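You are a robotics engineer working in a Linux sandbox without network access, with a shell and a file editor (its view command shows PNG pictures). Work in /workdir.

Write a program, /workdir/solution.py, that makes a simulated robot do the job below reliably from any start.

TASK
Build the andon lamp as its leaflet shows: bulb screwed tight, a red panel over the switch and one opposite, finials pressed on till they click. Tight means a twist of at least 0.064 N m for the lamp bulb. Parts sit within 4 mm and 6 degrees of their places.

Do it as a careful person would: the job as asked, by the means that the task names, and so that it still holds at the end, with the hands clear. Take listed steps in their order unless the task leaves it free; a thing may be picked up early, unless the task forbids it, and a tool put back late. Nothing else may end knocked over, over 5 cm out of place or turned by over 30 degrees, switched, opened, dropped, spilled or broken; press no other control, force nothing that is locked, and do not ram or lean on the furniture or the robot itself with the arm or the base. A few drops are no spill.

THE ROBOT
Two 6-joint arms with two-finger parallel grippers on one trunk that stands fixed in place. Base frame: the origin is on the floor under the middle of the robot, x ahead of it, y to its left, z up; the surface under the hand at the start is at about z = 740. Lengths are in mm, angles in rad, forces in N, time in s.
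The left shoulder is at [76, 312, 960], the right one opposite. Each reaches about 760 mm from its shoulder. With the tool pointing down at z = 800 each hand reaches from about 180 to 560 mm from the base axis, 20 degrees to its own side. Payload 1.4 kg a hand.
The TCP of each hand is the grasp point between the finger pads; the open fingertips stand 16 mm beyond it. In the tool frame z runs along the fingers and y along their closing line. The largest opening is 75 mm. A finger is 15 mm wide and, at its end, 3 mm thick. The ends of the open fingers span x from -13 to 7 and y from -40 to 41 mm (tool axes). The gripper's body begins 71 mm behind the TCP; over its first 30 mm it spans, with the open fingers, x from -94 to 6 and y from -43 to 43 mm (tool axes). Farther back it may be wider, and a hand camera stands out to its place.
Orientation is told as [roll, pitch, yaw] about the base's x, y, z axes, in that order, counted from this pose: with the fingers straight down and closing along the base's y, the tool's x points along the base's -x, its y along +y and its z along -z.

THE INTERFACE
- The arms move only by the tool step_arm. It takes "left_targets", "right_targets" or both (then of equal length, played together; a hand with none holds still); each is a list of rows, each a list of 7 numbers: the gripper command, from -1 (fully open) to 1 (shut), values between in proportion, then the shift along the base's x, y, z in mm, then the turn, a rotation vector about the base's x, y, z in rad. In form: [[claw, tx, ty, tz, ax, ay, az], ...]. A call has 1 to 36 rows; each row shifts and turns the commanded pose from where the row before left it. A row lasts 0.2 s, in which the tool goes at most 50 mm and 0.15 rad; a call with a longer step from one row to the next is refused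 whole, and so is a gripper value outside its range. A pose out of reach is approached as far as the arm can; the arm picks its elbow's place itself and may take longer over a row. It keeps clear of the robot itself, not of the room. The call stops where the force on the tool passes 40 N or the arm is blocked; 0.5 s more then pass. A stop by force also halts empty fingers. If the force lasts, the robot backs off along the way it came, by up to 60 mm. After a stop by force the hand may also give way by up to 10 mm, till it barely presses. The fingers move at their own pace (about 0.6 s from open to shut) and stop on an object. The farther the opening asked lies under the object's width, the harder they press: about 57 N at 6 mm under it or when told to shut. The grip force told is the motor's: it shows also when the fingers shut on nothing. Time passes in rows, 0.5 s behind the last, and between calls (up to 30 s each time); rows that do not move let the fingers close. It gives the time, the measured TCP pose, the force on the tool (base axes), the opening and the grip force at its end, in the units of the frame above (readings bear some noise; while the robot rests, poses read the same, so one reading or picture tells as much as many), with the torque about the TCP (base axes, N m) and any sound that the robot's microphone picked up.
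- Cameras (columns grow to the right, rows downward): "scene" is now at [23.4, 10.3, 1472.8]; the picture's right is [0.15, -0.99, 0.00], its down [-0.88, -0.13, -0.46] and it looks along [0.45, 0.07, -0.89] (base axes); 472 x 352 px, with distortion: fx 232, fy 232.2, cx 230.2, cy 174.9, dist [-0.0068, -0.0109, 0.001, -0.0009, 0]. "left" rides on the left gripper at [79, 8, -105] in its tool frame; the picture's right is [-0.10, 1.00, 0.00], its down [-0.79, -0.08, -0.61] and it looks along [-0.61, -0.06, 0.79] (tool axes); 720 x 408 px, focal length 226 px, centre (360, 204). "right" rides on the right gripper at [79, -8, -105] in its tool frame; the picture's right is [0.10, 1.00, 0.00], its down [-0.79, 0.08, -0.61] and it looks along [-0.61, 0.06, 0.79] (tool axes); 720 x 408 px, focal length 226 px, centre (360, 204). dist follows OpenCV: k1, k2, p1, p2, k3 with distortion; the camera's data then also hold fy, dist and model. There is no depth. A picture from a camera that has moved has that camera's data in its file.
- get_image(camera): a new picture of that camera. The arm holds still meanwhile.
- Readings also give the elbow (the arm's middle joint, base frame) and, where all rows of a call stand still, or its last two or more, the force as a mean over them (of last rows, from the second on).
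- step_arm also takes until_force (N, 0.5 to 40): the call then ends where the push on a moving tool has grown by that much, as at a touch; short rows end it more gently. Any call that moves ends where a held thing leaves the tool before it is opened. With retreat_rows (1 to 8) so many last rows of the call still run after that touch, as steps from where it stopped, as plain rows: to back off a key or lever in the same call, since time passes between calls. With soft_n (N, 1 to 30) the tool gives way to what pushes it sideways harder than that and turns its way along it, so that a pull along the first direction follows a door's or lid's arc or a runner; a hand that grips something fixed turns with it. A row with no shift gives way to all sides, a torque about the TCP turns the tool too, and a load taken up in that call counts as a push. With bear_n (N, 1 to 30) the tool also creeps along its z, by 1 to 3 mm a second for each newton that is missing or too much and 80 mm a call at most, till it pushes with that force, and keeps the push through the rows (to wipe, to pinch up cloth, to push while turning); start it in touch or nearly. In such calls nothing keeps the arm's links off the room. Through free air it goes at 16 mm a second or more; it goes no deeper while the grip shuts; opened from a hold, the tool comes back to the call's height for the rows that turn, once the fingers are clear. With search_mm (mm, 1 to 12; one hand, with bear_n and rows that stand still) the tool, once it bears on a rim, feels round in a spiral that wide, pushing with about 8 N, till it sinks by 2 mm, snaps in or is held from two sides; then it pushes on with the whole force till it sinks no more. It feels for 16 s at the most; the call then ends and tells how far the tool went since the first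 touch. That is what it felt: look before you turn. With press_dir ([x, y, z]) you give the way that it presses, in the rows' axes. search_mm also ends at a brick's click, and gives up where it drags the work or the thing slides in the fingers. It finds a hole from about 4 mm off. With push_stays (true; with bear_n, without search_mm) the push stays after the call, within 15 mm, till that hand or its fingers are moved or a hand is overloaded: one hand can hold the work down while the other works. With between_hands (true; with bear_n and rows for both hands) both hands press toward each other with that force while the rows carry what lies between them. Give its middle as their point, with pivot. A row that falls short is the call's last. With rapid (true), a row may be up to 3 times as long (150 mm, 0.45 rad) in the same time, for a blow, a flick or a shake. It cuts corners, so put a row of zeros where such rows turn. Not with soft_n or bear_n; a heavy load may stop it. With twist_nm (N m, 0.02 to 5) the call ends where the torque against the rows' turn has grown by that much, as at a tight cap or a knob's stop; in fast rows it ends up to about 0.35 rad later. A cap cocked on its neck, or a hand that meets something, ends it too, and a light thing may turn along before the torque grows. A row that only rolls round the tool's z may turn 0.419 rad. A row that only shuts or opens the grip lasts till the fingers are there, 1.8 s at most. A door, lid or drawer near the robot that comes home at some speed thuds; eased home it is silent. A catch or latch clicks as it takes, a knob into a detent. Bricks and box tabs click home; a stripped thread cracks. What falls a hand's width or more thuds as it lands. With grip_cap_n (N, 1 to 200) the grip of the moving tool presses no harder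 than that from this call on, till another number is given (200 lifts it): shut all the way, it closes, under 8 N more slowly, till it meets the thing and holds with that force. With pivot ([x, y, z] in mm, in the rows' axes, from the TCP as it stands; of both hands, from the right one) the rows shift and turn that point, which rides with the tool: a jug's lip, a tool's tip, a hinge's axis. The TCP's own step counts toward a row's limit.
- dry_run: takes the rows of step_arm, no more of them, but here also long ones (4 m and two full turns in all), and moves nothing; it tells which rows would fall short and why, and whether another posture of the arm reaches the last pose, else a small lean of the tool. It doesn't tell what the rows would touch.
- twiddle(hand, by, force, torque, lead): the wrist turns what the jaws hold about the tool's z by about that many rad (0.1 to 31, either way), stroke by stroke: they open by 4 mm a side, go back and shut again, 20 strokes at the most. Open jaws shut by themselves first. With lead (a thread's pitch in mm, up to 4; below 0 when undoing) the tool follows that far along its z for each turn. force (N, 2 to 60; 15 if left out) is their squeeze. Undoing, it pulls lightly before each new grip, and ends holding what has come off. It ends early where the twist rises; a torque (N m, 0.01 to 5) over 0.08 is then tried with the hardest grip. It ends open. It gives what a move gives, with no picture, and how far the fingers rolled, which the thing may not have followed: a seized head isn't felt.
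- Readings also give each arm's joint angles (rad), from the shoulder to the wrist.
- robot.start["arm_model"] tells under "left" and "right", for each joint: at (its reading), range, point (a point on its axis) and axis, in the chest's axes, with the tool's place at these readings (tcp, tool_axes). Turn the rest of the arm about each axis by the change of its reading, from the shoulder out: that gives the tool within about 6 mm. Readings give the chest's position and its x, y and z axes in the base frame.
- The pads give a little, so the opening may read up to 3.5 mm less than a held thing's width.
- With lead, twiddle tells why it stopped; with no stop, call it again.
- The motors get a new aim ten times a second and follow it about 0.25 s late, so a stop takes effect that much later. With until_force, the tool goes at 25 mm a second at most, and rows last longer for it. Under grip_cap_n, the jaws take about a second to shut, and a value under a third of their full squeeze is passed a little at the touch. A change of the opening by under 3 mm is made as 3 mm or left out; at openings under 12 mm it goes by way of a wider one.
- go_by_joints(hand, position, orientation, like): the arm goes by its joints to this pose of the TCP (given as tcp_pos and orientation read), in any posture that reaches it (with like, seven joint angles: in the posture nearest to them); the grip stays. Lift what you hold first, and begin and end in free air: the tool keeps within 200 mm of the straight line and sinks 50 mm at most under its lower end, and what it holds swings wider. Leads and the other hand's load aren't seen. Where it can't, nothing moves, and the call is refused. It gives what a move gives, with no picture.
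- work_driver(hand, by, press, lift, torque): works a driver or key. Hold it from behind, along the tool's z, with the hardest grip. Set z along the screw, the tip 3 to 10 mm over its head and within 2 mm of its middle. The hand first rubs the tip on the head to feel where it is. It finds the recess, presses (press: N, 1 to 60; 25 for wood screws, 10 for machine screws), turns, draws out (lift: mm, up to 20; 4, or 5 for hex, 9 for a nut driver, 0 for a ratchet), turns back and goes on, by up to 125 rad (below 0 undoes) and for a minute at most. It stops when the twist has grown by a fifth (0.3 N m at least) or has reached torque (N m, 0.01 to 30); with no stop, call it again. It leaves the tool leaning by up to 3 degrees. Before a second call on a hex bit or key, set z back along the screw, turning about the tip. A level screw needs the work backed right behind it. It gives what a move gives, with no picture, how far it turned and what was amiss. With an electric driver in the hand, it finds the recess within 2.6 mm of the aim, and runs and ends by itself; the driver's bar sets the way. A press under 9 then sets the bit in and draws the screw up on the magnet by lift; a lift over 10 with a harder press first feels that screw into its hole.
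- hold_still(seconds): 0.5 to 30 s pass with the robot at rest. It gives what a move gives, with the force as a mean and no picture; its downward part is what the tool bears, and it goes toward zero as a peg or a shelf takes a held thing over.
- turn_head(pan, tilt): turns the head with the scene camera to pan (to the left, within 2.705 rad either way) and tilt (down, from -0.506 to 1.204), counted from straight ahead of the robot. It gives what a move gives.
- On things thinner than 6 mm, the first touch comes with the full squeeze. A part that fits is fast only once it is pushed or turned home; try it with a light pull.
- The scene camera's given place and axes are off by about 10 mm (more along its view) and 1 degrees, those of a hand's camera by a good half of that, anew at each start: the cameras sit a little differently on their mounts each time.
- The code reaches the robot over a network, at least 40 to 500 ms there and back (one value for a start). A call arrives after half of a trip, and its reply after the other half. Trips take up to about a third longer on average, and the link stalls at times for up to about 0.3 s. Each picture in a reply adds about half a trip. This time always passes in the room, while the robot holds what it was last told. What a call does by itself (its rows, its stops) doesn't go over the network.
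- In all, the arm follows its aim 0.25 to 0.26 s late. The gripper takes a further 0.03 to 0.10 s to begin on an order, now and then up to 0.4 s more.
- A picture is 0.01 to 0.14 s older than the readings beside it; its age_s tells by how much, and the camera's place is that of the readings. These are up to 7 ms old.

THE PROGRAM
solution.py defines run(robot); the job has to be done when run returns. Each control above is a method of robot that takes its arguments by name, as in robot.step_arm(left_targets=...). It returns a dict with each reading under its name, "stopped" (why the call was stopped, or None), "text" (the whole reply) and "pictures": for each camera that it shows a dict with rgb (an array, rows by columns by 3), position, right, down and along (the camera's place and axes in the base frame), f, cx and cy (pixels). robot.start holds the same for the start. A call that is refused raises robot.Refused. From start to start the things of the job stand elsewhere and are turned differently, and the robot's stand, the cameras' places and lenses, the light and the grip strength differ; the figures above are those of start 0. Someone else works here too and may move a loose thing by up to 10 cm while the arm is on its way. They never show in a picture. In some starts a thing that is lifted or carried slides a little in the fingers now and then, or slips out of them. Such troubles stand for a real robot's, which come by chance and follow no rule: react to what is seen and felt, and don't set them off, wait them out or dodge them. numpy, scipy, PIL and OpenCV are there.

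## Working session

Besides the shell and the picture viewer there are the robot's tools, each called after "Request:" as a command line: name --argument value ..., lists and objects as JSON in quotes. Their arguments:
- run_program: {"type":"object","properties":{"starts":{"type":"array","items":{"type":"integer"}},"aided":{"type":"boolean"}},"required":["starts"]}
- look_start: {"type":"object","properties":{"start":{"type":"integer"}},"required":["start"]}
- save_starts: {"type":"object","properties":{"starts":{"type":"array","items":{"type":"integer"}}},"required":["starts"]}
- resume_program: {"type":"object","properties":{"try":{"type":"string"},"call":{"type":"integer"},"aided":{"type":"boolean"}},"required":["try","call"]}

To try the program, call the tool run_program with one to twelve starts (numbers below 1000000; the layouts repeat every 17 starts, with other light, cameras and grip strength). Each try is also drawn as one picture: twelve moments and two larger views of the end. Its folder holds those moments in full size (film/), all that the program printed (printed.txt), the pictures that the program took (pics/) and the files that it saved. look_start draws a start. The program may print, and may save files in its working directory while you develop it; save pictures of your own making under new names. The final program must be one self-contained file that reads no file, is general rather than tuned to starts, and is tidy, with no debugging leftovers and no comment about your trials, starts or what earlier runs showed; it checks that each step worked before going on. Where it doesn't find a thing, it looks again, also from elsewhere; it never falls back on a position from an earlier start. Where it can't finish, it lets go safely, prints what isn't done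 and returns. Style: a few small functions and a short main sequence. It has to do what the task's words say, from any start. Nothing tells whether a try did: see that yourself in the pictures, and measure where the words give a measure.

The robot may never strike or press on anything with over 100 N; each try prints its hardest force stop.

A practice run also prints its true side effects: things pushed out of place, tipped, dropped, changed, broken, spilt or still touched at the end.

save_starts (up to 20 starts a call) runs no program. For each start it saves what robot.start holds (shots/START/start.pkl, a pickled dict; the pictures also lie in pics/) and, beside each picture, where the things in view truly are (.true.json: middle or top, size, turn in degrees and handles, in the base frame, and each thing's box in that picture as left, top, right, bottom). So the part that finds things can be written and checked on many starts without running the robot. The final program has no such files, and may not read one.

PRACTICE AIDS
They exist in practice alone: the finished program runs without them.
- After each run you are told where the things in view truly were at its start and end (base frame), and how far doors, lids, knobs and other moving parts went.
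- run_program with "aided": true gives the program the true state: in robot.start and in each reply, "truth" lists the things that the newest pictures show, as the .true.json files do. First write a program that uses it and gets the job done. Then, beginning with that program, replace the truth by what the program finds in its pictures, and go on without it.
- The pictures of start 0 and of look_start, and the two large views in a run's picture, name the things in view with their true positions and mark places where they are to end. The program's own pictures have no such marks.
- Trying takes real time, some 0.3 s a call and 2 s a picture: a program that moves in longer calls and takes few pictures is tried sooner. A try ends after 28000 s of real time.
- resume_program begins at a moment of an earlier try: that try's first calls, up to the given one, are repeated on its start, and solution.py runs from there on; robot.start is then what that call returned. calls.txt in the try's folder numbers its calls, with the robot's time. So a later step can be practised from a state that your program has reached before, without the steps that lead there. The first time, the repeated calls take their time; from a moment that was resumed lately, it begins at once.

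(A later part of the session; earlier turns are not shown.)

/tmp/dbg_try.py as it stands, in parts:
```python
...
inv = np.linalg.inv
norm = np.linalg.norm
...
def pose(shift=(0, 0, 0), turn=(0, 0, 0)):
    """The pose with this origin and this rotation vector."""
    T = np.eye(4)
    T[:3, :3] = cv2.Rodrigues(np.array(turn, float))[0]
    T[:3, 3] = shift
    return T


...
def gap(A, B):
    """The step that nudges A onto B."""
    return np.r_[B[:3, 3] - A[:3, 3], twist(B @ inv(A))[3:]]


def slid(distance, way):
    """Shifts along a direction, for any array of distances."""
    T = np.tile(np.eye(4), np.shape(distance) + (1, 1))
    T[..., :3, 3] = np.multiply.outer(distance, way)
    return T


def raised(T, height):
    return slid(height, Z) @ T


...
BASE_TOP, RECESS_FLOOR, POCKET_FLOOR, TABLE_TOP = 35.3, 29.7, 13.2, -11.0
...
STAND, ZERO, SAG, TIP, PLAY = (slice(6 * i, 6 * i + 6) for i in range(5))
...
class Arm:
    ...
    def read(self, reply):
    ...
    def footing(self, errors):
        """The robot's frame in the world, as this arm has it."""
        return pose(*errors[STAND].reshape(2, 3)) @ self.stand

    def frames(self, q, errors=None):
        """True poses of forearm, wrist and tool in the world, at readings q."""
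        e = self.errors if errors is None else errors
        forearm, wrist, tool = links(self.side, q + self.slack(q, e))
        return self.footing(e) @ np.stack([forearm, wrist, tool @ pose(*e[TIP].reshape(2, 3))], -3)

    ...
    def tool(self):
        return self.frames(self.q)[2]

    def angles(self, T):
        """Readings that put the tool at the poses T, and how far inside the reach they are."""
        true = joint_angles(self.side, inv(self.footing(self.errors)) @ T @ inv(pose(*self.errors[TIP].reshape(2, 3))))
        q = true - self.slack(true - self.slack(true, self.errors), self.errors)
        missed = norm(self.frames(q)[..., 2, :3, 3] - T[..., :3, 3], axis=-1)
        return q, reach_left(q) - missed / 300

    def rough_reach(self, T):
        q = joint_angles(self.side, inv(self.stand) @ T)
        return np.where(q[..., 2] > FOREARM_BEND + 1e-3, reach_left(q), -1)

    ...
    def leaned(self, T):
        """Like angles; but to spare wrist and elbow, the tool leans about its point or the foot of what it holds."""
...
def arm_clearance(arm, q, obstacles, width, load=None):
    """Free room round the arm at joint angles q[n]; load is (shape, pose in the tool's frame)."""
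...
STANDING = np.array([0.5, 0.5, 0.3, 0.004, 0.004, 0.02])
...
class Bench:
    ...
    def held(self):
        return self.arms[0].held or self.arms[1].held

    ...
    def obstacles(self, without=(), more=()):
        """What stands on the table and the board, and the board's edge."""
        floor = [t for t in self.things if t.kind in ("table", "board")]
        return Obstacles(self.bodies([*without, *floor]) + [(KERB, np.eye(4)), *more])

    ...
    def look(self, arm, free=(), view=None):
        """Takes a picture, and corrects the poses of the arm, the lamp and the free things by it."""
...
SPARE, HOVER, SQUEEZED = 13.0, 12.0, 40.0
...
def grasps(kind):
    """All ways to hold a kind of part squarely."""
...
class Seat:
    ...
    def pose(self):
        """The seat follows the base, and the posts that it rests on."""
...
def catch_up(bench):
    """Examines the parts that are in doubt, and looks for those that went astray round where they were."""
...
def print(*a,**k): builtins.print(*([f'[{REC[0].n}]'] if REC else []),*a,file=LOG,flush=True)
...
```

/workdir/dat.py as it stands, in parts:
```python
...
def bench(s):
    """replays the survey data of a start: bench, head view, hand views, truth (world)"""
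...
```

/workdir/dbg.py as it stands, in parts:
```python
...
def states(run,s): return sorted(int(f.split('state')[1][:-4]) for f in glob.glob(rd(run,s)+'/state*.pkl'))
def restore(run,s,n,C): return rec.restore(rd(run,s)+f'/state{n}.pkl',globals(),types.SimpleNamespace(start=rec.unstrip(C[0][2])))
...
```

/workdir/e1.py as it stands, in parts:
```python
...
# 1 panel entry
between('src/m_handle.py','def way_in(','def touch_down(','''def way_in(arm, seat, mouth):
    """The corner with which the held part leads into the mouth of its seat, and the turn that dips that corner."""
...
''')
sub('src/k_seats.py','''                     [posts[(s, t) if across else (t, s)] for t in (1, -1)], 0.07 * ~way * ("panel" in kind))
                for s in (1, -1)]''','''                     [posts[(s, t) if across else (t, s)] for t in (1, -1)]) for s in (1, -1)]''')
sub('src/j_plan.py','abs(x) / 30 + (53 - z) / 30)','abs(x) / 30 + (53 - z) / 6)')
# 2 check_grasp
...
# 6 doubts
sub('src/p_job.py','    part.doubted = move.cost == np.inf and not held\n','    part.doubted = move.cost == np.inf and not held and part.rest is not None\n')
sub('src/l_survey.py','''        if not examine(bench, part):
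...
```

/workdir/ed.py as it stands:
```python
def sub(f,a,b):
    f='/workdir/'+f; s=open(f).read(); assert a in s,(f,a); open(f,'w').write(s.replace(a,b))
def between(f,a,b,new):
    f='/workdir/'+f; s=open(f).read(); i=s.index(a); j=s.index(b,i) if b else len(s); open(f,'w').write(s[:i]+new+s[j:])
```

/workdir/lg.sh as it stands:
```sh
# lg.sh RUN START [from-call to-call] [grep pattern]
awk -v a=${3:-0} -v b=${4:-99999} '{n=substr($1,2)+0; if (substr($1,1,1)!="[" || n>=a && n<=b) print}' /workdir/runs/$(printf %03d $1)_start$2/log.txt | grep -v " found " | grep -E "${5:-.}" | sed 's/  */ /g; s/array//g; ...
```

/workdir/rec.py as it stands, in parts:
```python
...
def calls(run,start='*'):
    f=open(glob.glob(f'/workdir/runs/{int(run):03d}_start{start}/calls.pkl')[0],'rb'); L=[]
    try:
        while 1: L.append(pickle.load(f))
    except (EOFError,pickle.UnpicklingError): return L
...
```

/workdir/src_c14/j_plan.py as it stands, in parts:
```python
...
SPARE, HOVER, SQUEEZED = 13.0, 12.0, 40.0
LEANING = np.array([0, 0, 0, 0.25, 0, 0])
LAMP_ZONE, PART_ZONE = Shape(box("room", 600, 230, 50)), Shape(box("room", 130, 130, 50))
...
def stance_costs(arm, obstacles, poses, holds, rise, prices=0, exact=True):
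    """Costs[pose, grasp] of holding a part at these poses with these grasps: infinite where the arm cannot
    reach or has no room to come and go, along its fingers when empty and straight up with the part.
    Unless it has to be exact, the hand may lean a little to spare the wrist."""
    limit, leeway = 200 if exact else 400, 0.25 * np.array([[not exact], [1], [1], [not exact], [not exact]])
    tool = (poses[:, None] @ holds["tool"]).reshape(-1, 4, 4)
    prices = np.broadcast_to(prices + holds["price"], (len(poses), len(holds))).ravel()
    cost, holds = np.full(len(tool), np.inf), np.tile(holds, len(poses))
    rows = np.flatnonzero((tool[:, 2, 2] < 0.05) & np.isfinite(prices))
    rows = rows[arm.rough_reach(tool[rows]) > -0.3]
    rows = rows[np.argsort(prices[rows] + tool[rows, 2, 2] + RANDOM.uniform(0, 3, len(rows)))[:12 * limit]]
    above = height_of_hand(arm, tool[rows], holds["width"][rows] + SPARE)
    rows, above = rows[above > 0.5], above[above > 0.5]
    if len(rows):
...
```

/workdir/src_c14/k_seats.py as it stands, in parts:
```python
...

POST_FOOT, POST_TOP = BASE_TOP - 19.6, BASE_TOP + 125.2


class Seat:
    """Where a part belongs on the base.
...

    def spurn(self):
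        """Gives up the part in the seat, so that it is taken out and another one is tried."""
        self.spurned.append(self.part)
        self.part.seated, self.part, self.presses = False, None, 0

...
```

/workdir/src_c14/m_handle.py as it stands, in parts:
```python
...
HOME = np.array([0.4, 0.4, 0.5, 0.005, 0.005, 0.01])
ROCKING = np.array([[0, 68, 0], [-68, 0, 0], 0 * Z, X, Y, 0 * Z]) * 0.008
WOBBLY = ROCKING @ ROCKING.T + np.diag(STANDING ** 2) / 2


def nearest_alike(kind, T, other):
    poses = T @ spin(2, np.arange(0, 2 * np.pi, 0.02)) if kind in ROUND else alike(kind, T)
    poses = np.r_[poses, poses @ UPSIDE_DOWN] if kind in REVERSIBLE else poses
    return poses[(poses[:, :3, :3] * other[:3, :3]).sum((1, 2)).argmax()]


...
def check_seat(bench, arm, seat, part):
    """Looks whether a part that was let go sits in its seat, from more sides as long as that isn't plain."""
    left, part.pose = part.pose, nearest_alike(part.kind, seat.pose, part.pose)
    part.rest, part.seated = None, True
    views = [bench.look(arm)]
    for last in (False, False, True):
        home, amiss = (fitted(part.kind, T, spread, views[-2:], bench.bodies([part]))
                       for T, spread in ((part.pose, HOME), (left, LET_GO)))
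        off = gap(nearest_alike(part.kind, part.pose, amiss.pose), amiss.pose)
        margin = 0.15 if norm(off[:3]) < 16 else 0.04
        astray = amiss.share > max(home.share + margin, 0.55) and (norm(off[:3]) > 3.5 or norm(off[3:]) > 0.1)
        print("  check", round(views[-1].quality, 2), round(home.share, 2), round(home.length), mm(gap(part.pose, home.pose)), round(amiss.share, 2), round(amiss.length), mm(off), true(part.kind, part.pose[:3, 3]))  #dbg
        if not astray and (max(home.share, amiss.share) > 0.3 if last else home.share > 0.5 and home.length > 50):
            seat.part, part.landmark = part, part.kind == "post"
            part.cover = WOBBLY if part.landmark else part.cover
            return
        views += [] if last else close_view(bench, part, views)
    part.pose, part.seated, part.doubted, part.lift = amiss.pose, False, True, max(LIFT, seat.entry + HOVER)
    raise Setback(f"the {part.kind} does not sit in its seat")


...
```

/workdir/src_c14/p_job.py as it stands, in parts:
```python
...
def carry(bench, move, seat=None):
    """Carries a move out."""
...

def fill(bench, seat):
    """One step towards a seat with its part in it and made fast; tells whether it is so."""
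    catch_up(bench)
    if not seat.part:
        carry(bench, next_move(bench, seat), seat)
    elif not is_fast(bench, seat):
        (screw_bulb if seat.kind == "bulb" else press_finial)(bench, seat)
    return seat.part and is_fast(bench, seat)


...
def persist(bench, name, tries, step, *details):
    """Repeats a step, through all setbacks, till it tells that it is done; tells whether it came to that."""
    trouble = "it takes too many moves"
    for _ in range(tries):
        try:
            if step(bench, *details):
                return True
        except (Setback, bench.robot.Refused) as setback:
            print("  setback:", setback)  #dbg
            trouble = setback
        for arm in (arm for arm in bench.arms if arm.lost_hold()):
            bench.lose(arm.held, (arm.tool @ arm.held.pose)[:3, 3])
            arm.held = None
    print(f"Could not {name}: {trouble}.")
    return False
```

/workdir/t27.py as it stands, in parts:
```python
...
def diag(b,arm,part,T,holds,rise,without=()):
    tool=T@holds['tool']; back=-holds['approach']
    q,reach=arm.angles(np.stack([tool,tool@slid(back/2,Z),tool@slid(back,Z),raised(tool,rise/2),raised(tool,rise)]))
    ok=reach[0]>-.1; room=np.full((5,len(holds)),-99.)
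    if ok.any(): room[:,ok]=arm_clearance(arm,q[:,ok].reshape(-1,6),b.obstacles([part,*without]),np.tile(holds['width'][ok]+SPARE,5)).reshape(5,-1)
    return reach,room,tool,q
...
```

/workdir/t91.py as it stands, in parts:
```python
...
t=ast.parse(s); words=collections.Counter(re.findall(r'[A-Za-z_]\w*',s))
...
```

```bash
cd /workdir && cat > t93.py <<'E'
from dbg import *
import sys,time
run,s,n=map(int,sys.argv[1:4])
C=rec.calls(run,s); b,_=restore(run,s,n,C)
part=[t for t in b.things if 'panel' in t.kind and not t.seated and t.pose[0,3]>40][0]
obst=b.obstacles([part])
arm=b.arms[0]
print(inv(arm.footing(arm.errors))[:3,3].round(), (arm.errors[STAND][3:]*1000).round(), (arm.errors[ZERO]*1000).round())
holds=grasps(part.kind); tool=part.pose@holds['tool']
ok=(tool[:,2,2]<0.05); print(len(holds),ok.sum())
rr=arm.rough_reach(tool); print('rough',(ok&(rr>-.3)).sum())
back=-holds['approach']
st=np.stack([tool, tool @ slid(back / 2, Z), tool @ slid(back, Z), raised(tool, 15), raised(tool, 30)])
q,reach=arm.angles(st)
ql,rl=arm.leaned(st.reshape(-1,4,4)); ql=ql.reshape(5,-1,6); rl=rl.reshape(5,-1)
room=arm_clearance(arm,ql.reshape(-1,6),obst,np.tile(holds['width']+SPARE,5)).reshape(5,-1)
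F=arm.frames(ql[0])[:,2]
for k in np.flatnonzero(ok)[np.argsort(-reach.min(0)[ok])][:25]:
    print(holds['middle'][k],tool[k,:3,2].round(2),tool[k,:3,0].round(2),'rr',rr[k].round(2),reach[:,k].round(2),rl[:,k].round(2),room[:,k].round(),q[0,k].round(2),gap(tool[k],F[k])[3:].round(2))
E
python t93.py 34 111 453 | cut -c1-230; python - <<'E'
import sys; sys.argv=['x']
exec(open('/workdir/dbg.py').read())
import glob
for d in sorted(glob.glob('/workdir/runs/03[4]_start*')+glob.glob('/workdir/runs/029_start*')):
    run=int(d.split('/')[-1][:3]); s=int(d.split('start')[1])
    try:
        C=rec.calls(run,s); n=states(run,s)[-1]; b,_=restore(run,s,n,C)
        print(run,s,s%17,[(inv(a.footing(a.errors))[:3,3].round(), (a.errors[ZERO][3:]*1000).round()) for a in b.arms])
    except Exception as e: print(run,s,'err',e)
E
```

```text
[511.  99. 744.] [ -2. -16.  12.] [ -2.  -1.   0. -97.  -8.  19.]
778 642
rough 455
[-32.   0.  38.] [-0.   -0.17 -0.98] [-0.   -0.98  0.17] rr 0.36 [ 0.06 -0.12 -0.3  -0.01 -0.11] [0.06 0.09 0.1  0.06 0.1 ] [16. 16. 16. 16. 16.] [-0.02  1.12  0.66  1.48  1.41  1.53] [ 0. -0.  0.]
[-32.   0.  53.] [-0.   -0.17 -0.98] [-0.   -0.98  0.17] rr 0.34 [-0.01 -0.23 -0.3  -0.11 -0.25] [0.06 0.05 0.1  0.1  0.03] [16. 16. 16. 16. 16.] [-0.02  1.13  0.57  1.55  1.41  1.53] [ 0.   -0.02  0.  ]
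[-32.   0.  53.] [-0.   -0.26 -0.97] [-0.   -0.97  0.26] rr 0.35 [-0.   -0.2  -0.3  -0.09 -0.24] [0.05 0.05 0.09 0.1  0.04] [16. 16. 16. 16. 16.] [-0.05  1.14  0.59  1.54  1.32  1.5 ] [ 0.   -0.02  0.  ]
[-32.   0.  38.] [-0.   -0.09 -1.  ] [-0.   -1.    0.09] rr 0.35 [ 0.04 -0.15 -0.3  -0.04 -0.15] [0.04 0.08 0.1  0.08 0.08] [16. 16. 16. 16. 16.] [0.01 1.12 0.64 1.5  1.49 1.56] [-0. -0.  0.]
[-32.   0.  53.] [-0.   -0.09 -1.  ] [-0.   -1.    0.09] rr 0.33 [-0.04 -0.24 -0.3  -0.15 -0.26] [0.08 0.04 0.1  0.08 0.04] [16. 16. 16. 16. 16.] [0.01 1.13 0.54 1.57 1.49 1.56] [-0.   -0.04  0.  ]
[-32.   0.  38.] [-0.   -0.26 -0.97] [-0.   -0.97  0.26] rr 0.36 [ 0.07 -0.12 -0.31 -0.   -0.09] [0.07 0.09 0.08 0.05 0.1 ] [16. 16. 16. 16. 16.] [-0.05  1.13  0.67  1.47  1.32  1.5 ] [ 0. -0.  0.]
[-16.   0.  53.] [-0.   -0.09 -1.  ] [-0.   -1.    0.09] rr 0.32 [-0.04 -0.24 -0.31 -0.16 -0.26] [0.09 0.04 0.09 0.07 0.05] [16. 16. 16. 16. 16.] [-0.02  1.14  0.53  1.58  1.49  1.53] [ 0.   -0.04  0.  ]
[-16.   0.  38.] [-0.   -0.09 -1.  ] [-0.   -1.    0.09] rr 0.35 [ 0.03 -0.17 -0.31 -0.04 -0.16] [0.03 0.07 0.09 0.09 0.07] [16. 16. 16. 16. 16.] [-0.02  1.12  0.63  1.5   1.49  1.53] [-0. -0.  0.]
[-32.   0.  53.] [-0.   -0.26 -0.97] [ 0.    0.97 -0.26] rr 0.31 [-0.11 -0.24 -0.31 -0.22 -0.26] [0.12 0.04 0.08 0.05 0.09] [16. 16. 16. 16. 16.] [ 0.12  1.2   0.37  1.65  1.31 -1.47] [-0.01 -0.06 -0.  ]
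[-32.   0.  53.] [-0.   -0.34 -0.94] [ 0.    0.94 -0.34] rr 0.32 [-0.07 -0.24 -0.31 -0.21 -0.26] [0.13 0.03 0.09 0.07 0.07] [16. 16. 16. 16. 16.] [ 0.09  1.16  0.45  1.61  1.23 -1.5 ] [-0.   -0.06  0.  ]
[-16.   0.  38.] [ 0.  0. -1.] [-0. -1.  0.] rr 0.35 [ 0.02 -0.21 -0.31 -0.07 -0.23] [0.03 0.06 0.09 0.11 0.06] [12. 16. 16. 16. 16.] [0.01 1.12 0.61 1.52 1.58 1.56] [-0. -0.  0.]
[-16.   0.  53.] [ 0.  0. -1.] [-0. -1.  0.] rr 0.31 [-0.07 -0.25 -0.31 -0.23 -0.27] [0.11 0.03 0.09 0.06 0.06] [16. 16. 16. 16. 16.] [0.01 1.14 0.5  1.6  1.58 1.56] [-0.   -0.05  0.  ]
[-16.   0.  53.] [-0.   -0.17 -0.98] [-0.   -0.98  0.17] rr 0.33 [-0.03 -0.24 -0.31 -0.14 -0.25] [0.08 0.04 0.08 0.08 0.04] [16. 16. 16. 16. 16.] [-0.05  1.14  0.55  1.57  1.41  1.5 ] [ 0.   -0.03  0.  ]
[ 0.  0. 38.] [ 0.  0. -1.] [-0. -1.  0.] rr 0.35 [ 0.02 -0.23 -0.31 -0.07 -0.23] [0.03 0.06 0.09 0.11 0.06] [12. 16. 16. 16. 16.] [-0.02  1.12  0.61  1.52  1.58  1.53] [ 0.   -0.01  0.  ]
[ 0.  0. 53.] [ 0.  0. -1.] [-0. -1.  0.] rr 0.31 [-0.07 -0.25 -0.31 -0.23 -0.27] [0.11 0.03 0.09 0.06 0.06] [16. 16. 16. 16. 16.] [-0.02  1.15  0.5   1.6   1.58  1.53] [ 0.   -0.06  0.  ]
[-32.   0.  38.] [ 0.  0. -1.] [-0. -1.  0.] rr 0.35 [ 0.01 -0.23 -0.31 -0.07 -0.23] [0.04 0.06 0.09 0.12 0.06] [11. 16. 16. 16. 16.] [0.04 1.12 0.6  1.52 1.58 1.59] [-0.   -0.01  0.  ]
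[-32.   0.  53.] [ 0.  0. -1.] [-0. -1.  0.] rr 0.31 [-0.07 -0.25 -0.31 -0.23 -0.27] [0.12 0.03 0.09 0.06 0.07] [16. 16. 16. 16. 16.] [0.04 1.15 0.49 1.61 1.58 1.59] [-0.   -0.06  0.  ]
[-32.   0.  38.] [-0.   -0.26 -0.97] [ 0.    0.97 -0.26] rr 0.33 [-0.   -0.22 -0.31 -0.11 -0.22] [0.06 0.05 0.08 0.12 0.05] [10. 16. 16. 16. 16.] [ 0.12  1.15  0.53  1.54  1.31 -1.47] [-0.   -0.02 -0.  ]
[-16.   0.  38.] [-0.   -0.17 -0.98] [-0.   -0.98  0.17] rr 0.36 [ 0.04 -0.16 -0.31 -0.03 -0.14] [0.04 0.07 0.08 0.08 0.08] [16. 16. 16. 16. 16.] [-0.05  1.13  0.64  1.49  1.41  1.5 ] [ 0. -0.  0.]
[16.  0. 38.] [ 0.  0. -1.] [-0. -1.  0.] rr 0.35 [ 0.01 -0.23 -0.31 -0.08 -0.23] [0.04 0.06 0.08 0.12 0.05] [16. 16. 16. 16. 16.] [-0.06  1.13  0.59  1.53  1.58  1.49] [ 0.   -0.01  0.  ]
[16.  0. 53.] [ 0.  0. -1.] [-0. -1.  0.] rr 0.31 [-0.08 -0.25 -0.31 -0.23 -0.27] [0.12 0.03 0.08 0.05 0.07] [16. 16. 16. 16. 16.] [-0.06  1.16  0.48  1.61  1.58  1.49] [ 0.   -0.06  0.  ]
[-32.   0.  53.] [-0.   -0.42 -0.91] [ 0.    0.91 -0.42] rr 0.33 [-0.05 -0.24 -0.31 -0.21 -0.26] [0.1  0.03 0.09 0.08 0.05] [16. 16. 16. 16. 16.] [ 0.06  1.14  0.5   1.59  1.14 -1.53] [-0.   -0.05  0.  ]
[ 0.  0. 53.] [-0.   -0.09 -1.  ] [-0.   -1.    0.09] rr 0.32 [-0.06 -0.25 -0.31 -0.21 -0.27] [0.1  0.03 0.08 0.06 0.06] [16. 16. 16. 16. 16.] [-0.05  1.15  0.51  1.59  1.49  1.5 ] [ 0.   -0.05  0.  ]
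[ 0.  0. 38.] [-0.   -0.09 -1.  ] [-0.   -1.    0.09] rr 0.35 [ 0.02 -0.22 -0.31 -0.06 -0.21] [0.03 0.06 0.08 0.1  0.06] [16. 16. 16. 16. 16.] [-0.05  1.13  0.61  1.51  1.49  1.5 ] [ 0. -0.  0.]
[-32.   0.  38.] [-0.   -0.34 -0.94] [ 0.    0.94 -0.34] rr 0.34 [ 0.02 -0.22 -0.31 -0.07 -0.21] [0.03 0.06 0.08 0.13 0.07] [16. 16. 16. 16. 16.] [ 0.09  1.13  0.58  1.52  1.23 -1.5 ] [-0. -0. -0.]
29 100 err list index out of range
29 101 err list index out of range
29 102 err list index out of range
29 103 err list index out of range
29 104 err list index out of range
29 105 err list index out of range
29 106 err list index out of range
29 107 err list index out of range
29 108 err list index out of range
29 97 err list index out of range
29 98 err list index out of range
29 99 err list index out of range
34 109 7 [(array([477., -53., 748.]), array([ 30., -34., -57.])), (array([482., -51., 746.]), array([16., 12., 18.]))]
34 110 8 [(array([477., 150., 746.]), array([37.,  2.,  1.])), (array([490., 149., 748.]), array([ 6., 17., 48.]))]
34 111 9 [(array([511.,  99., 744.]), array([-97.,  -8.,  19.])), (array([477.,  96., 747.]), array([ 30.,  13., -45.]))]
34 112 10 [(array([484., 152., 745.]), array([  6.,  12., -29.])), (array([485., 154., 746.]), array([ -9., -31.,   8.]))]
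34 113 11 [(array([415.,  36., 753.]), array([ 73., -77.,  59.])), (array([445.,  50., 744.]), array([-30.,  10.,  60.]))]
34 114 12 [(array([475.,   2., 747.]), array([ 45.,  19., -14.])), (array([477.,   5., 751.]), array([ 47., -24.,  26.]))]
34 115 13 [(array([435.,  60., 742.]), array([ -7.,  35., -76.])), (array([434.,  49., 747.]), array([12.,  8., -3.]))]
34 116 14 [(array([448.,  -7., 748.]), array([ -63.,  -66., -138.])), (array([436.,  -7., 745.]), array([11., 37., -9.]))]
34 117 15 [(array([430., 102., 745.]), array([15.,  8.,  2.])), (array([420.,  92., 751.]), array([ 89.,  40., -50.]))]
34 118 16 [(array([476., 148., 752.]), array([52.,  6., 43.])), (array([491., 148., 745.]), array([-14.,  10.,  20.]))]
34 119 0 [(array([434.,  51., 747.]), array([  9.,  -2., -14.])), (array([438.,  48., 746.]), array([-3., 15., -4.]))]
34 120 1 [(array([485.,   2., 751.]), array([24., 23., 37.])), (array([466.,   2., 750.]), array([ 91., -19.,  -8.]))]
```

```bash
cd /workdir && python - <<'E'
from ed import *
sub('src/j_plan.py','LEANING = np.array([0, 0, 0, 0.25, 0, 0])','LEANING = np.array([0, 0, 0, 0.42, 0, 0])')
sub('src/j_plan.py','''    limit, leeway = 200 if exact else 400, 0.25 * np.array([[not exact], [1], [1], [not exact], [not exact]])
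''','''    limit, loose = (200, 0) if exact else (400, 0.42)
    leeway = np.array([[loose], [0.42], [0.42], [loose], [loose]])
''')
E
python t92.py 34 111 453 | head -24; cat t26.py; W=170 ./lg.sh 34 117 | sed -n '50,130p'
```

```text
cream panel [-37.66 -51.33  97.8 ] base [-41.41   3.76  -0.    -0.     0.     0.07]
left [511.44  98.78 743.67] [-0.   -0.    0.   -0.1  -0.01  0.02]
right [477.02  96.28 746.91] [ 0.   -0.    0.01  0.03  0.01 -0.04]
part [ 53. 170.  62.] 30.0
left 177 23.609531099465432
    [ 0.  0. 53.] 0 [ 0.  0. -1.] [-0. -1.  0.] 23.6
    [-32.   0.  53.] 10 [-0.   -0.17 -0.98] [-0.   -0.98  0.17] 23.8
    [ 0.  0. 53.] 5 [-0.   -0.09 -1.  ] [-0.   -1.    0.09] 23.8
    [-16.   0.  53.] 5 [-0.   -0.09 -1.  ] [-0.   -1.    0.09] 23.8
    [-32.   0.  53.] 15 [-0.   -0.26 -0.97] [-0.   -0.97  0.26] 24.0
    [-32.   0.  53.] 5 [-0.   -0.09 -1.  ] [-0.   -1.    0.09] 24.1
    [-16.   0.  53.] 0 [ 0.  0. -1.] [-0. -1.  0.] 24.1
    [-16.   0.  53.] 10 [-0.   -0.17 -0.98] [-0.   -0.98  0.17] 24.2
    [16.  0. 53.] 0 [ 0.  0. -1.] [-0. -1.  0.] 24.3
    [ 0.  0. 53.] 10 [-0.   -0.17 -0.98] [-0.   -0.98  0.17] 24.5
    [-32.   0.  53.] 15 [-0.   -0.26 -0.97] [ 0.    0.97 -0.26] 24.6
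    [ 0.  0. 53.] 10 [-0.   -0.17 -0.98] [ 0.    0.98 -0.17] 24.6
  drop 0 8 31.589094749475514
  drop 20 8 31.01426030821871
ALL left 0 132 1.0477876070864616
      [ 0.  0. 53.] [ 0.57  0.04 -0.82] [-0.82 -0.06 -0.57] 1.0
      [ 0.  0. 53.] [ 0.57  0.04 -0.82] [-0.82 -0.06 -0.57] 1.0
      [ 0.  0. 53.] [ 0.64  0.04 -0.77] [-0.76 -0.05 -0.64] 1.3
      [ 0.  0. 53.] [ 0.64  0.04 -0.77] [-0.76 -0.05 -0.64] 1.3
"""planner-only run of the whole job, with the real flow"""
import builtins,t16
from t16 import *
G=fake.__globals__['Bench'].__init__.__globals__
def tl(T,h): return round(np.degrees(np.arccos(-(T@h['tool'])[2,2].clip(-1,1))))
def carry(b,m,seat=None):
    global o
    if m.cost==np.inf: o+=' --'; raise Setback('none')
    p=m.part; sk=m.hold['width']>m.hold['narrow']
    if m.cost>7 or m.rest is not None: o+=f" {p.kind[:3]}{'>%d'%m.rest if m.rest is not None else ':'}{m.arm.name[0]}{m.cost:.0f}({tl(p.pose,m.hold)},{tl(m.goal,m.hold)}{' sk'*int(sk)})"
    if m.rest is not None: p.pose=m.ends; p.rest=m.rest
    else: p.pose=seat.pose; p.seated=True; p.rest=None; seat.part=p; seat.fast=True
def slide_base(b,goal):
    global o
    m=best_move(b,b.base,first_holds(b,b.base),goal[None],0); o+=f' base{goal[0,3]:.0f}:{m.cost:.0f}'; b.base.pose=goal
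G.update(carry=carry,slide_base=slide_base,print=lambda *a:0,catch_up=lambda b:0)
for s in map(int,sys.argv[1:]):
    b=fake(s); b.robot.Refused=KeyError; o=''; t0=time.time()
    if not persist(b,'',9,make_room): o+=' ROOM!'
    o+=' |'
    for seat in b.seats:
        if any(t.kind==seat.kind and not t.seated for t in b.things):
            if not persist(b,'',4,fill,seat): o+=f' {seat.kind.upper()}!'; b.things.remove([t for t in b.things if t.kind==seat.kind and not t.seated][0])
    print(s,lay.base(s)[:2],'%.0fs'%(time.time()-t0),o,flush=True)
[110] work [1.7 1.6 -3.5 9.5 -4.2 3.6] [-0 -0 -3] [-0.8 -0.2 1.2] [0 0 -2] 
[111] work [0.2 0.1 -1.9 2.6 -1.4 -1] [-0 -0 -3] [0 -0.1 2.9] [6 -4 3] 
[113] setback: the holder does not go in
[113] move holder left 3.7 [-0 0.1 11] to [-0.6 -0.3 45.2] None [180 0] 25.0
[115] grasp False 0.54 0.55 689 [-0.2 0.2 -0.7 2.8 -0.9 0.5] [0.2 0.1 -1.2 4.3 -1.8 1.8]
[115] over 0.63 (np.float64(0.73), 924) [1.4 -1.2 0.2 -7.7 -12.2 1.9] lamp [-0.7 0 1.3] seat [0 0] [] (([1.1, -1.3, -2.6]), -90.0, 2)
[117] near [2.6 -0.5 1.9 -3.4 -8.4 2.3] [2.6 2.6 -0]
[118] work [2 -1.5 2.8 -8.3 -7.7 -1.7] [-0 -0 -3] [-0.7 -0.5 4.6] [-9 -9 2] 
[119] work [-0.7 -0.6 -5.7 -4.7 -0.3 -2] [-0 -0 -3] [-3 2.3 0.6] [-2 -1 4] 
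[122] back [-1 -0.5 -6.6 2.2 5 -1]
[123] check 0.58 0.55 463 [0.4 -0 0.2 0.2 -2.3 -1] 0.69 447 [0.4 -0.9 0.1 -28 -21.5 0.2] (([0.2, 0.1, -0.2]), -90.0, 0)
[123] == bulb [0 0] call 123 t=530 cpu=239
[123] move bulb left 3.0 [-184.2 -303 16.2] to [-0.2 -0.1 78.7] None [45 45] 32.0
[125] seen 0.7 238 [2.8 0 -0.3 -13.5 1.6 -22.7]
[127] short [1.6 1.5 -0 5.2 5.6 -2.1] [0.5 -0.4 -0.1]
[128] at grasp [-0.3 -0.7 -1.7 0.5 -0.1 0.5] [-0.2 0.3 -0.7] (([0.5, -1 , 0.1]), -9.0, 90)
[129] shut 30.9 32.0 16.5 [-0.3 -0.8 -1.5 -0.5 0 1.5] [-0.3 -0.3 0.7]
[132] grasp False 0.59 0.39 409 [0.2 0 0.2 0.8 0.5 0.3] [-0.6 -0 -4.9 -116.8 195.8 4.7]
[132] over 0.6 (np.float64(0.8), 561) [0.8 1.8 -0.5 -5.2 -16.6 13.6] lamp [-0.3 -0 0.8] seat [0 0] [] (([0.1, -0.1, -1.5]), -140.0, 1)
[133] near [-0.2 -0.9 -0.4 -0.9 1.2 1.1] [2.6 -2.6 -0]
[134] work [-4.5 1.4 -8 4.9 33 -4.2] [-0 -0 -3] [0.2 -0.1 0.6] [2 1 -1] 
[135] work [-1.8 -0.9 -8.7 -20.6 14.5 1.1] [-0 -0 -3] [0.3 0.4 0.4] [-6 -7 2] 
[136] work [-0.3 -0.6 4.5 -0.9 -7.7 3] [-0 -0 -0.5] [-1.8 1.4 2.9] [-8 15 -2] 
[137] work [-0.4 -1.8 2 -2.5 -5 -0.9] [-0 -0 -5.5] [-0.3 -0.4 6.9] [7 12 0] 
[140] back [2.3 2.2 0.8 8.6 -10.6 4.3]
[141] check 0.61 0.38 359 [0.8 0.6 0.8 -0.8 1.4 0.1] 0.45 381 [0.3 0.4 4.8 50.7 -80.8 -1.3] (([0.3, 1.2, 0.3]), -140.0, 0)
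[143] check 0.51 0.38 610 [0.8 0.6 0.9 -0.6 1.3 0.2] 0.42 643 [0.8 0.8 1.6 9.4 -10 2.9] (([0.4, 1.2, 0.3]), -140.0, 0)
[145] check 0.52 0.24 609 [0.4 0.2 0.2 -0.3 0.1 0.1] 0.29 622 [0.4 1 1.7 -4.2 -2.5 3.3] (([0.3, 1.2, 0.3]), -140.0, 0)
[145] setback: the bulb does not sit in its seat
[147] examined bulb [0 1 80] [(np.float64(0.49), 199)] (([0., 1., 81]), None, 0, 0, np.float64(0.4), np.float64(0.24), (([-0.2, 0.4, -1.8]), -140.0, 0))
[149] examined bulb [0 1 81] [(np.float64(0.49), 199), (np.float64(0.67), 179)] (([0., 1., 80]), None, 0, 1, np.float64(0.39), np.float64(0.23), (([-0.2, 0.3, -1.3]), -14
[151] examined bulb [0 1 80] [(np.float64(0.49), 200), (np.float64(0.67), 179), (np.float64(0.53), 208)] (([0., 1., 80]), None, 0, 1, np.float64(0.41), np.float64(0.25), 
[154] examined bulb [0 1 80] [(np.float64(0.49), 200), (np.float64(0.67), 179), (np.float64(0.53), 208), (np.float64(0.62), 181)] (([0., 1., 79]), None, 0, 0, np.float64(
[154] move bulb left 1.2 [0.3 0.7 79.5] to [-0.3 -0.1 78.7] None [0 0] 32.0
[157] seen 0.44 354 [0.2 -0.1 0.3 2.7 2.3 -0.3]
[158] short [-2.5 1.8 -1.4 3.6 8.6 -2] [-0.3 0.4 -0.7]
[159] at grasp [-1 -0.2 0.9 -0.1 -0.4 -2] [0.5 0.5 0] (([-0.6, 0.4, -0.8]), -140.0, 0)
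[160] shut 30.8 32.0 16.2 [0 -1.2 1.9 -4.9 -1.8 -4] [2.1 -2.5 -0.2]
[163] grasp False 0.29 0.35 417 [0.1 0.1 -0.2 1.5 0.8 0.3] [-0 0.3 -6.7 -212.5 -2.3 -0.6]
[163] over 0.59 (np.float64(0.45), 902) [-1.9 -0.4 0.3 5.9 -0.6 -3.3] lamp [-0.4 -0.1 1.8] seat [0 0] [] (([0.5, -0.2, 0.3]), -169.0, 1)
[165] near [0.7 0.4 -0.5 1.5 -2.6 -2.5] [2.6 2.6 -0]
[166] work [-0.5 -1.3 -3.7 -10.4 4.2 -0.7] [-0 -0 -3] [-0.1 -1.4 3.3] [-2 11 2] 
[167] work [-3.6 -2.9 -4.3 -8.6 4 2.3] [-0 -0 -3] [-0.6 -0.6 1.6] [-1 -3 3] 
[168] work [-0.4 -0.6 8.6 1.2 -5.7 3.3] [-0 -0 -0.5] [-3 2 3.3] [6 6 0] 
[169] work [-0.8 -1.3 7.4 -3.8 -7.5 -1.6] [-0 -0 -5.5] [0 0.8 7.9] [9 18 -2] 
[171] setback: the bulb does not go in
[171] move bulb left 3.6 [1.4 0.4 13.7] to [-0.4 -0.1 78.7] None [180 0] 31.0
[173] grasp False 0.28 0.27 438 [0.1 0.8 -0.7 -3.1 2.1 0.1] [0.1 0.6 -7.9 -218.4 1.8 -0.6]
[173] over 0.6 (np.float64(0.48), 1097) [-0.8 -0.4 0.2 5.2 -1.9 -0.3] lamp [-0.5 -0.5 3] seat [0 0] [] (([-0.3, -0.9, -1.8]), -169.0, 0)
[175] near [0 -0.2 0.4 -2 -1.1 2.8] [2.6 -2.6 -0]
[176] work [0.1 -2.2 -2.6 -7.9 -0.9 -6.1] [-0 -0 -3] [2.5 -1.6 1.7] [4 8 0] 
[177] work [-1.8 0.3 -2.4 0.7 5.7 -3.8] [-0 -0 -3] [-0.6 -0.1 2.7] [5 -3 3] 
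[179] setback: the bulb does not go in
[179] move bulb left 6.6 [1.9 0.6 11.6] to [-0.5 -0.5 78.7] None [180 0] 31.0
[181] grasp False 0.24 0.25 462 [0 1.8 -1.1 -4.1 3.1 0.1] [0.4 1.1 -8.6 -238.8 8.6 -2.1]
[181] over 0.58 (np.float64(0.49), 1108) [-0.8 -1.1 1.4 -0.4 -2.6 1.3] lamp [-1.2 -0.6 0.7] seat [0 0] [] (([0.4, -1.5, -4.6]), -169.0, 0)
[182] near [1.2 -0.7 -0.7 -3.2 -3.1 -1.2] [-2.6 -2.6 -0]
[183] work [-0.6 0.9 1 -0.2 -3.3 3.8] [-0 -0 -3] [-4.2 3 0.1] [2 -3 1] 
[184] work [0.5 -0 -3.8 3.5 -4.5 0.7] [-0 -0 -3] [-2.8 2.7 0.9] [0 3 -8] 
[185] work [0.6 0.6 9.4 -2.4 -14.2 0.8] [-0 -0 -0.5] [1.6 -0.6 3.5] [3 19 0] 
[186] work [0.6 0.5 8.1 -4.4 -10.2 -3.2] [-0 -0 -5.5] [0.5 -0.9 8.2] [5 25 -2] 
[188] setback: the bulb does not go in
[188] move bulb left 9.6 [2.9 0.7 12.9] to [-1.2 -0.6 78.7] None [180 0] 31.0
[190] grasp False 0.26 0.33 450 [0 1.6 -0.9 -5.3 1.6 0.1] [-0.3 -0.4 -3.7 -122.6 1.6 -0.1]
[190] over 0.6 (np.float64(0.48), 1066) [2 -1.4 -1.5 -1.4 0.2 -5] lamp [-0.6 -0.4 0.4] seat [0 0] [] (([-0.4, -2 , -3.5]), -169.0, 1)
[192] near [-0.9 -0.6 -0.9 -3.5 -1.7 -7.5] [2.6 -2.6 -0]
[193] work [0.1 -0 0.2 -1.4 0.8 7.1] [-0 -0 -3] [0.7 -1.6 2.1] [4 4 1] 
[194] work [-1.8 1.1 -3.3 3.3 7.4 10] [-0 -0 -3] [1.2 -0.5 2.6] [-5 0 2] 
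[196] setback: the bulb does not go in
[196] move bulb left 12.6 [2.7 0.7 12.9] to [-0.6 -0.4 78.7] None [180 0] 31.0
[198] grasp False 0.28 0.28 450 [0.1 1.5 -0.9 -5.2 1.3 0.1] [0.3 1.1 -7.3 -240.2 5.4 -1]
[198] over 0.6 (np.float64(0.49), 1088) [-0.6 0.1 0.6 -1.6 -4.8 -5.2] lamp [-0.5 0.2 2.6] seat [0 0] [] (([-0.1, -2.1, -3.4]), -169.0, 1)
[199] near [-0.6 -0.2 -0.3 5.1 -3.4 0.4] [-2.6 -2.6 -0]
[200] work [1.5 -0 -0.2 -8.8 -4.2 1.7] [-0 -0 -3] [-3.8 2.2 -0.7] [1 -4 -4] 
[201] work [1.7 -0.3 -4 -6.3 -3.9 3.4] [-0 -0 -3] [-0.4 -0.3 1.6] [8 0 -1] 
[202] work [1.1 0.7 9.1 -6.4 -8.7 1.4] [-0 -0 -0.5] [-1.2 0.9 1.8] [-2 11 -4] 
[203] work [0.9 0.2 8.5 -8.3 -5.9 3.4] [-0 -0 -5.5] [1.3 -0.5 7.1] [-2 17 0] 
[205] setback: the bulb does not go in
[205] move bulb left 15.6 [2.6 0.7 12.7] to [-0.5 0.2 78.7] None [180 0] 31.0
[207] grasp False 0.28 0.37 453 [0 1.5 -0.8 -4.1 1.4 0] [-0.3 -0.3 -3.3 -120 4 -0.7]
[207] over 0.61 (np.float64(0.47), 1084) [0.5 -0.2 -1.1 0.3 1.6 -5.4] lamp [-0.6 -0.5 0.9] seat [0 0] [] (([0.1, -0.7, -3.1]), -169.0, 0)
```

```bash
cd /workdir && python - <<'E'
from ed import *
sub('src/m_handle.py','''    views = [bench.look(arm)]
    for last in (False, False, True):''','''    views, shown = [bench.look(arm)], 0
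    for last in (False, False, True):''')
sub('src/m_handle.py','''        if not astray and (max(home.share, amiss.share) > 0.3 if last else home.share > 0.5 and home.length > 50):
            seat.part, part.landmark = part, part.kind == "post"
            part.cover = WOBBLY if part.landmark else part.cover
            return
''','''        shown = max(shown, home.share, amiss.share * (norm(off[:3]) < 3.5))
        if not astray and (max(shown, amiss.share) > 0.3 if last else home.share > 0.5 and home.length > 50):
            return seat.accept(part)
''')
sub('src/m_handle.py','''    left, part.pose = part.pose, nearest_alike(part.kind, seat.pose, part.pose)
    part.rest, part.seated = None, True
''','''    left, part.pose = part.pose, nearest_alike(part.kind, seat.pose, part.pose)
    part.rest, part.seated = None, True
''')
sub('src/m_handle.py','''ROCKING = np.array([[0, 68, 0], [-68, 0, 0], 0 * Z, X, Y, 0 * Z]) * 0.008
WOBBLY = ROCKING @ ROCKING.T + np.diag(STANDING ** 2) / 2
''','')
sub('src/k_seats.py','''POST_FOOT, POST_TOP = BASE_TOP - 19.6, BASE_TOP + 125.2
''','''POST_FOOT, POST_TOP = BASE_TOP - 19.6, BASE_TOP + 125.2
ROCKING = np.array([[0, 68, 0], [-68, 0, 0], 0 * Z, X, Y, 0 * Z]) * 0.008
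WOBBLY = ROCKING @ ROCKING.T + np.diag(STANDING ** 2) / 2
''')
sub('src/k_seats.py','''    def spurn(self):''','''    def shows(self, part):
        """Whether a part that was given up for amiss has been measured in this seat after all."""
        if part.kind != self.kind or part.seated or part.rest is not None or part in self.spurned:
            return False
        off = gap(nearest_alike(part.kind, self.pose, part.pose), part.pose)
        return norm(off[:3]) < 2.5 and norm(off[3:]) < 0.06

    def accept(self, part):
        self.part, part.pose = part, nearest_alike(part.kind, self.pose, part.pose)
        part.seated, part.landmark = True, part.kind == "post"
        part.cover = WOBBLY if part.landmark else part.cover

    def spurn(self):''')
E
grep -n "def fitted" -A22 src/i_detect.py; grep -n "LYING_ASLANT" src/*.py; cat hooks.py; cat mk.py
```

```text
165:def fitted(kind, T, spread, views, bodies):
166-    """A part fitted to pictures from a first guess, with the share of its outline that they confirm.
167-
168-    Each picture after the first may lie a little off, as the cameras' places are not known exactly.
169-    """
170-    def model(x):
171-        shifts = np.r_[0, 0, x[6:]].reshape(-1, 2)
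172-        return [[(SHAPES[kind], pose([*shift, 0]) @ inv(view.pose) @ nudged(T, x[:6]))]
173-                for view, shift in zip(views, shifts)]
174-
175-    cover = block_diag(np.diag(spread ** 2) if spread.ndim == 1 else spread, 0.4 * np.eye(2 * len(views) - 2))
176-    fit = Fit(views, model, [view.sees(bodies) + view.others for view in views], cover, 3.0)
177-    unsure = fit.unsure()
178-    blurs = [blur for blur in (6, 3.5, 2) if blur < 0.6 * unsure] + [1.2]
179-    part = Thing(kind, nudged(T, fit.search(blurs, 60 + 60 * len(blurs)).refine().x[:6]))
180-    part.share, part.length = (value[0] for value in fit.support())
181-    part.merit = 0.6 * part.share
182-    return part
183-
184-
185-def level(kind, rest, T):
186-    """The pose near T in which a part lies flat on the board or the table."""
187-    flat = resting(kind, rest)
src/i_detect.py:23:LYING_ASLANT = np.array([3, 3, 3, 0.12, 0.12, 0.12])
src/i_detect.py:197:                    for guess in ((level(kind, rest, T), LYING_FLAT), (T, LYING_ASLANT)))
src/l_survey.py:42:                found = fitted(part.kind, part.pose, LYING_ASLANT / 2, views[-3:], bench.bodies())
import sys,os,time; sys.path.insert(0,'/workdir')
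import rec
np.set_printoptions(precision=1,suppress=True,linewidth=200)
def said(reply):
    return ' | '.join(l for l in reply['text'].split('\n') if not l.startswith(('time','left','right','chest','head pan','truth')))[:260]
def checkpoint(bench,steps):
    bench.left=len(steps)
    if not steps or len(steps)>21: return
    what=f"{steps[0][3].kind} {steps[0][3].local[:2, 3]}" if len(steps)<20 else steps[0][0]
    n=bench.robot.n; print(f'== {what} call {n} t={max(a.reply["time"] for a in bench.arms):.0f} cpu={time.process_time():.0f}',flush=True)
    rec.dump((bench,bench.seats),f'state{n}.pkl',globals())
    if len(steps)<=STOP: raise SystemExit
STOP=-1
def keep(bench,part,views,found):
    import copy
    b=copy.copy(bench); b.overview=None; b.arms=[]; b.seats=[]; V=[copy.copy(v) for v in views]
    for v in V: v.tint=None; v.rgb=cv2.imencode('.png',v.rgb)[1]
    rec.dump((b,part,V,found,found and true(part.kind,found.pose[:3,3])),f'exam{bench.robot.n}.pkl',globals())
def report(bench):
    print('== end',f't={max(a.reply["time"] for a in bench.arms):.0f} cpu={time.process_time():.0f}',sum(bool(s.part) for s in bench.seats))
    builtins.print('filled',sum(bool(s.part and s.fast) for s in bench.seats),'of 19')
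def resume(bench):
    import glob
    now=bench.robot.start['time']
    if now<1: return bench
    C=[]
    for f in glob.glob(f'/workdir/runs/*_start{START}/state*.pkl'):
        d,n=f[:-4].split('/state')
        if os.path.exists(d+'/calls.txt') and d!=os.getcwd():
            t=[float(l.split()[1]) for l in open(d+'/calls.txt') if l.split()[0]==n]
            if t: C.append((round(abs(t[0]-now),0),-int(d.split('/')[-1][:3]),f,int(n)))
    _,_,f,n=min(C); bench.robot.n=n; print('resumed',f,min(C)[0])
    b,old=rec.restore(f,globals(),bench.robot); b.seats=lamp_seats(b.base)
    for k,v in bench.__dict__.items(): b.__dict__.setdefault(k,v)
    for a,new in zip(b.arms,bench.arms):
        for k,v in new.__dict__.items(): a.__dict__.setdefault(k,v)
    for t in b.things:
        for k,v in bench.base.__dict__.items(): t.__dict__.setdefault(k,v)
    for s,o in zip(b.seats,old): s.part,s.fast=o.part,getattr(o,"fast",s.fast)
    return b
import builtins,traceback
LOG=open('log.txt','w')
def print(*a,**k): builtins.print(*([f'[{REC[0].n}]'] if REC else []),*a,file=LOG,flush=True)
REC=[]
def mm(g): return g*[1,1,1,1e3,1e3,1e3]
START=int(os.getcwd().split('start')[-1]) if 'start' in os.getcwd() else 0
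NAMES={'battery pack':'battery','bulb holder':'holder','lamp bulb':'bulb','brass finial':'finial','plain rail':'plain rail','lipped rail':'lipped rail','lamp post':'post','red lamp panel':'red panel','cream lamp panel':'cream panel'}
def true(kind,p):
    """true place less p, yaw, tilt"""
    r=REC[0]
    if not r.truth: return ''
    if not hasattr(true,'base'):
        import lay; d=os.getcwd(); os.chdir('/workdir'); true.base=lay.base(START%17); os.chdir(d)
    c=[(np.array(t['centre'])-true.base-p,t['yaw'],t['tilt']) for t in r.truth if NAMES.get(t['name'])==kind]
    return min(c,key=lambda c:norm(c[0])) if c else ''
"""mk.py -> final file; mk.py - -> with debugging; mk.py RUNDIR CALL -> for resume_program; mk.py exp.py"""
import glob,sys
s=''.join(open(f).read() for f in sorted(glob.glob('/workdir/src/[a-z]_*.py'))); a=sys.argv[1:]
if a:
    s+='\n'+open('/workdir/hooks.py').read()+(open(a[0]).read() if a[0].endswith('.py') else '')
    s+='''
_run=run
def run(robot):
    open('prog.py','w').write(open('/workdir/solution.py').read())
    REC.append(rec.Rec(robot))
    try: _run(REC[0])
    except SystemExit: pass
    except Exception: print(traceback.format_exc()); builtins.print('CRASH')
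'''
else: s=''.join(l for l in s.splitlines(True) if '#dbg' not in l)
open('/workdir/solution.py','w').write(s); compile(s,'solution.py','exec'); print(s.count('\n'),'lines')
```

```bash
cd /workdir && python - <<'E'
from ed import *
sub('src/p_job.py','''    catch_up(bench)
    if not seat.part:
        carry(''','''    catch_up(bench)
    for part in () if seat.part or bench.held() else list(filter(seat.shows, bench.things))[:1]:
        seat.accept(part)
    if not seat.part:
        carry(''')
sub('src/p_job.py','''            print("  setback:", setback)  #dbg
            trouble = setback
''','''            trouble = setback
            print(f"Setback in the step to {name}: {trouble}.")
''')
E
python - <<'E'
import re
s=open('/workdir/src/p_job.py').read()
a=s.index('def fill'); print(s[a:a+700])
E
cat /workdir/lg.sh; grep -n "setback" /workdir/*.py /workdir/*.sh | head
```

```text
def fill(bench, seat):
    """One step towards a seat with its part in it and made fast; tells whether it is so."""
    catch_up(bench)
    for part in () if seat.part or bench.held() else list(filter(seat.shows, bench.things))[:1]:
        seat.accept(part)
    if not seat.part:
        carry(bench, next_move(bench, seat), seat)
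    elif not is_fast(bench, seat):
        (screw_bulb if seat.kind == "bulb" else press_finial)(bench, seat)
    return seat.part and is_fast(bench, seat)


def shut_in(bench, part, home):
    """Whether the lamp, as it will be when a part's turn comes, keeps the hands from that part."""
    if norm((part.pose - home)[:2, 3]) > 260 or part.balks > 4:
        return
# lg.sh RUN START [from-call to-call] [grep pattern]
awk -v a=${3:-0} -v b=${4:-99999} '{n=substr($1,2)+0; if (substr($1,1,1)!="[" || n>=a && n<=b) print}' /workdir/runs/$(printf %03d $1)_start$2/log.txt | grep -v " found " | grep -E "${5:-.}" | sed 's/  */ /g; s/array//g; s/\[ /[/g; s/\. / /g; s/\.\]/]/g; s/ \]/]/g' | cut -c1-${W:-220}
/workdir/solution.py:2451:    """Repeats a step, through all setbacks, till it tells that it is done; tells whether it came to that."""
/workdir/solution.py:2457:        except (Setback, bench.robot.Refused) as setback:
/workdir/solution.py:2458:            print("  setback:", setback)  #dbg
/workdir/solution.py:2459:            trouble = setback
/workdir/x1.py:28:            print('setback',why); arm.glide(raised(arm.tool,15))
/workdir/x6.py:22:                    except Setback as e: print('setback', e); arm.move([aim]); continue
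/workdir/ins.sh:19:    if 'setback' in l and 'grasp' not in l: o+=' FAIL'+('' if 'go in' in l else '('+l.split('setback:')[1].strip()[-40:]+')')
```

```bash
cd /workdir && python - <<'E'
from ed import *
sub('src/p_job.py','''    for part in () if seat.part or bench.held() else list(filter(seat.shows, bench.things))[:1]:
        seat.accept(part)
''','''    if not bench.held():
        seat.reclaim(bench.things)
''')
between('src/k_seats.py','    def shows(self, part):','    def accept(self, part):','''    def reclaim(self, things):
        """Accepts a part that was taken to be amiss, if it has since been measured in this seat."""
        for part in things:
            if part.kind == self.kind and part.rest is None and not (self.part or part.seated or part in self.spurned):
                off = gap(nearest_alike(part.kind, self.pose, part.pose), part.pose)
                if norm(off[:3]) < 2.5 and norm(off[3:]) < 0.06:
                    self.accept(part)

''')
E
sed -n 28,60p src/k_seats.py; cat > t94.py <<'E'
from dbg import *
C=rec.calls(34,117); b,_=restore(34,117,123,C)
seat=b.seats[2]; bulb=[t for t in b.things if t.kind=='bulb'][0]
seat.reclaim(b.things); print(seat.part)
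bulb.pose,bulb.rest=pose([0,1,80],[0.01,0,1.]),None
seat.reclaim(b.things); print(seat.part, bulb.pose.round(2), bulb.seated)
E
python t94.py; python mk.py; python t91.py
```

```text
        tops = np.array([apply(seat.part.pose, 70 * Z) for seat in self.posts])
        ought = np.array([apply(seat.pose, 70 * Z) for seat in self.posts])
        span, usual = tops[-1] - tops[0], ought[-1] - ought[0]
        return nudged(T, np.r_[(tops - ought).mean(0)[:2], 0, 0, 0, np.cross(usual, span)[2] / 110 ** 2])

    def reclaim(self, things):
        """Accepts a part that was taken to be amiss, if it has since been measured in this seat."""
        for part in things:
            if part.kind == self.kind and part.rest is None and not (self.part or part.seated or part in self.spurned):
                off = gap(nearest_alike(part.kind, self.pose, part.pose), part.pose)
                if norm(off[:3]) < 2.5 and norm(off[3:]) < 0.06:
                    self.accept(part)

    def accept(self, part):
        self.part, part.pose = part, nearest_alike(part.kind, self.pose, part.pose)
        part.seated, part.landmark = True, part.kind == "post"
        part.cover = WOBBLY if part.landmark else part.cover

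    def spurn(self):
        """Gives up the part in the seat, so that it is taken out and another one is tried."""
        self.spurned.append(self.part)
        self.part.seated, self.part, self.presses = False, None, 0

    def aside(self):
        """A panel waits a little inward of its seat, clear of the pins."""
        return -14 * unit((self.pose - self.base.pose)[:3, 3] * [1, 1, 0]) * ("panel" in self.kind)

    def best_move(self, bench, part, options):
        return cheapest(best_move(bench, part, options, alike(self.kind, raised(self.pose, drop)),
                                  self.entry + HOVER - drop, 3 * rank) for rank, drop in enumerate(self.drops))


def lamp_seats(base):
None
<dev.Thing object at 0x7fba7ef8fa10> [[ 0.54 -0.84  0.   -0.2 ]
 [ 0.84  0.54  0.   -0.1 ]
 [ 0.    0.    1.   78.7 ]
 [ 0.    0.    0.    1.  ]] True
2464 lines
once: ['run', '__len__']
attrs never read: set()
unused in into_grooves {'seat'}
long [] 2464
```

```bash
cd /workdir && cp solution.py /tmp/final_a.py && (PROG=/tmp/final_a.py OMP_NUM_THREADS=1 timeout 570 python -u toy.py 9 > /tmp/toy9.out 2>&1 &) ; PROG=/tmp/final_a.py OMP_NUM_THREADS=1 timeout 570 python -u toy.py 15 > /tmp/toy15.out 2>&1; tail -5 /tmp/toy9.out /tmp/toy15.out
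```

```text
tail: option used in invalid context -- 5
```

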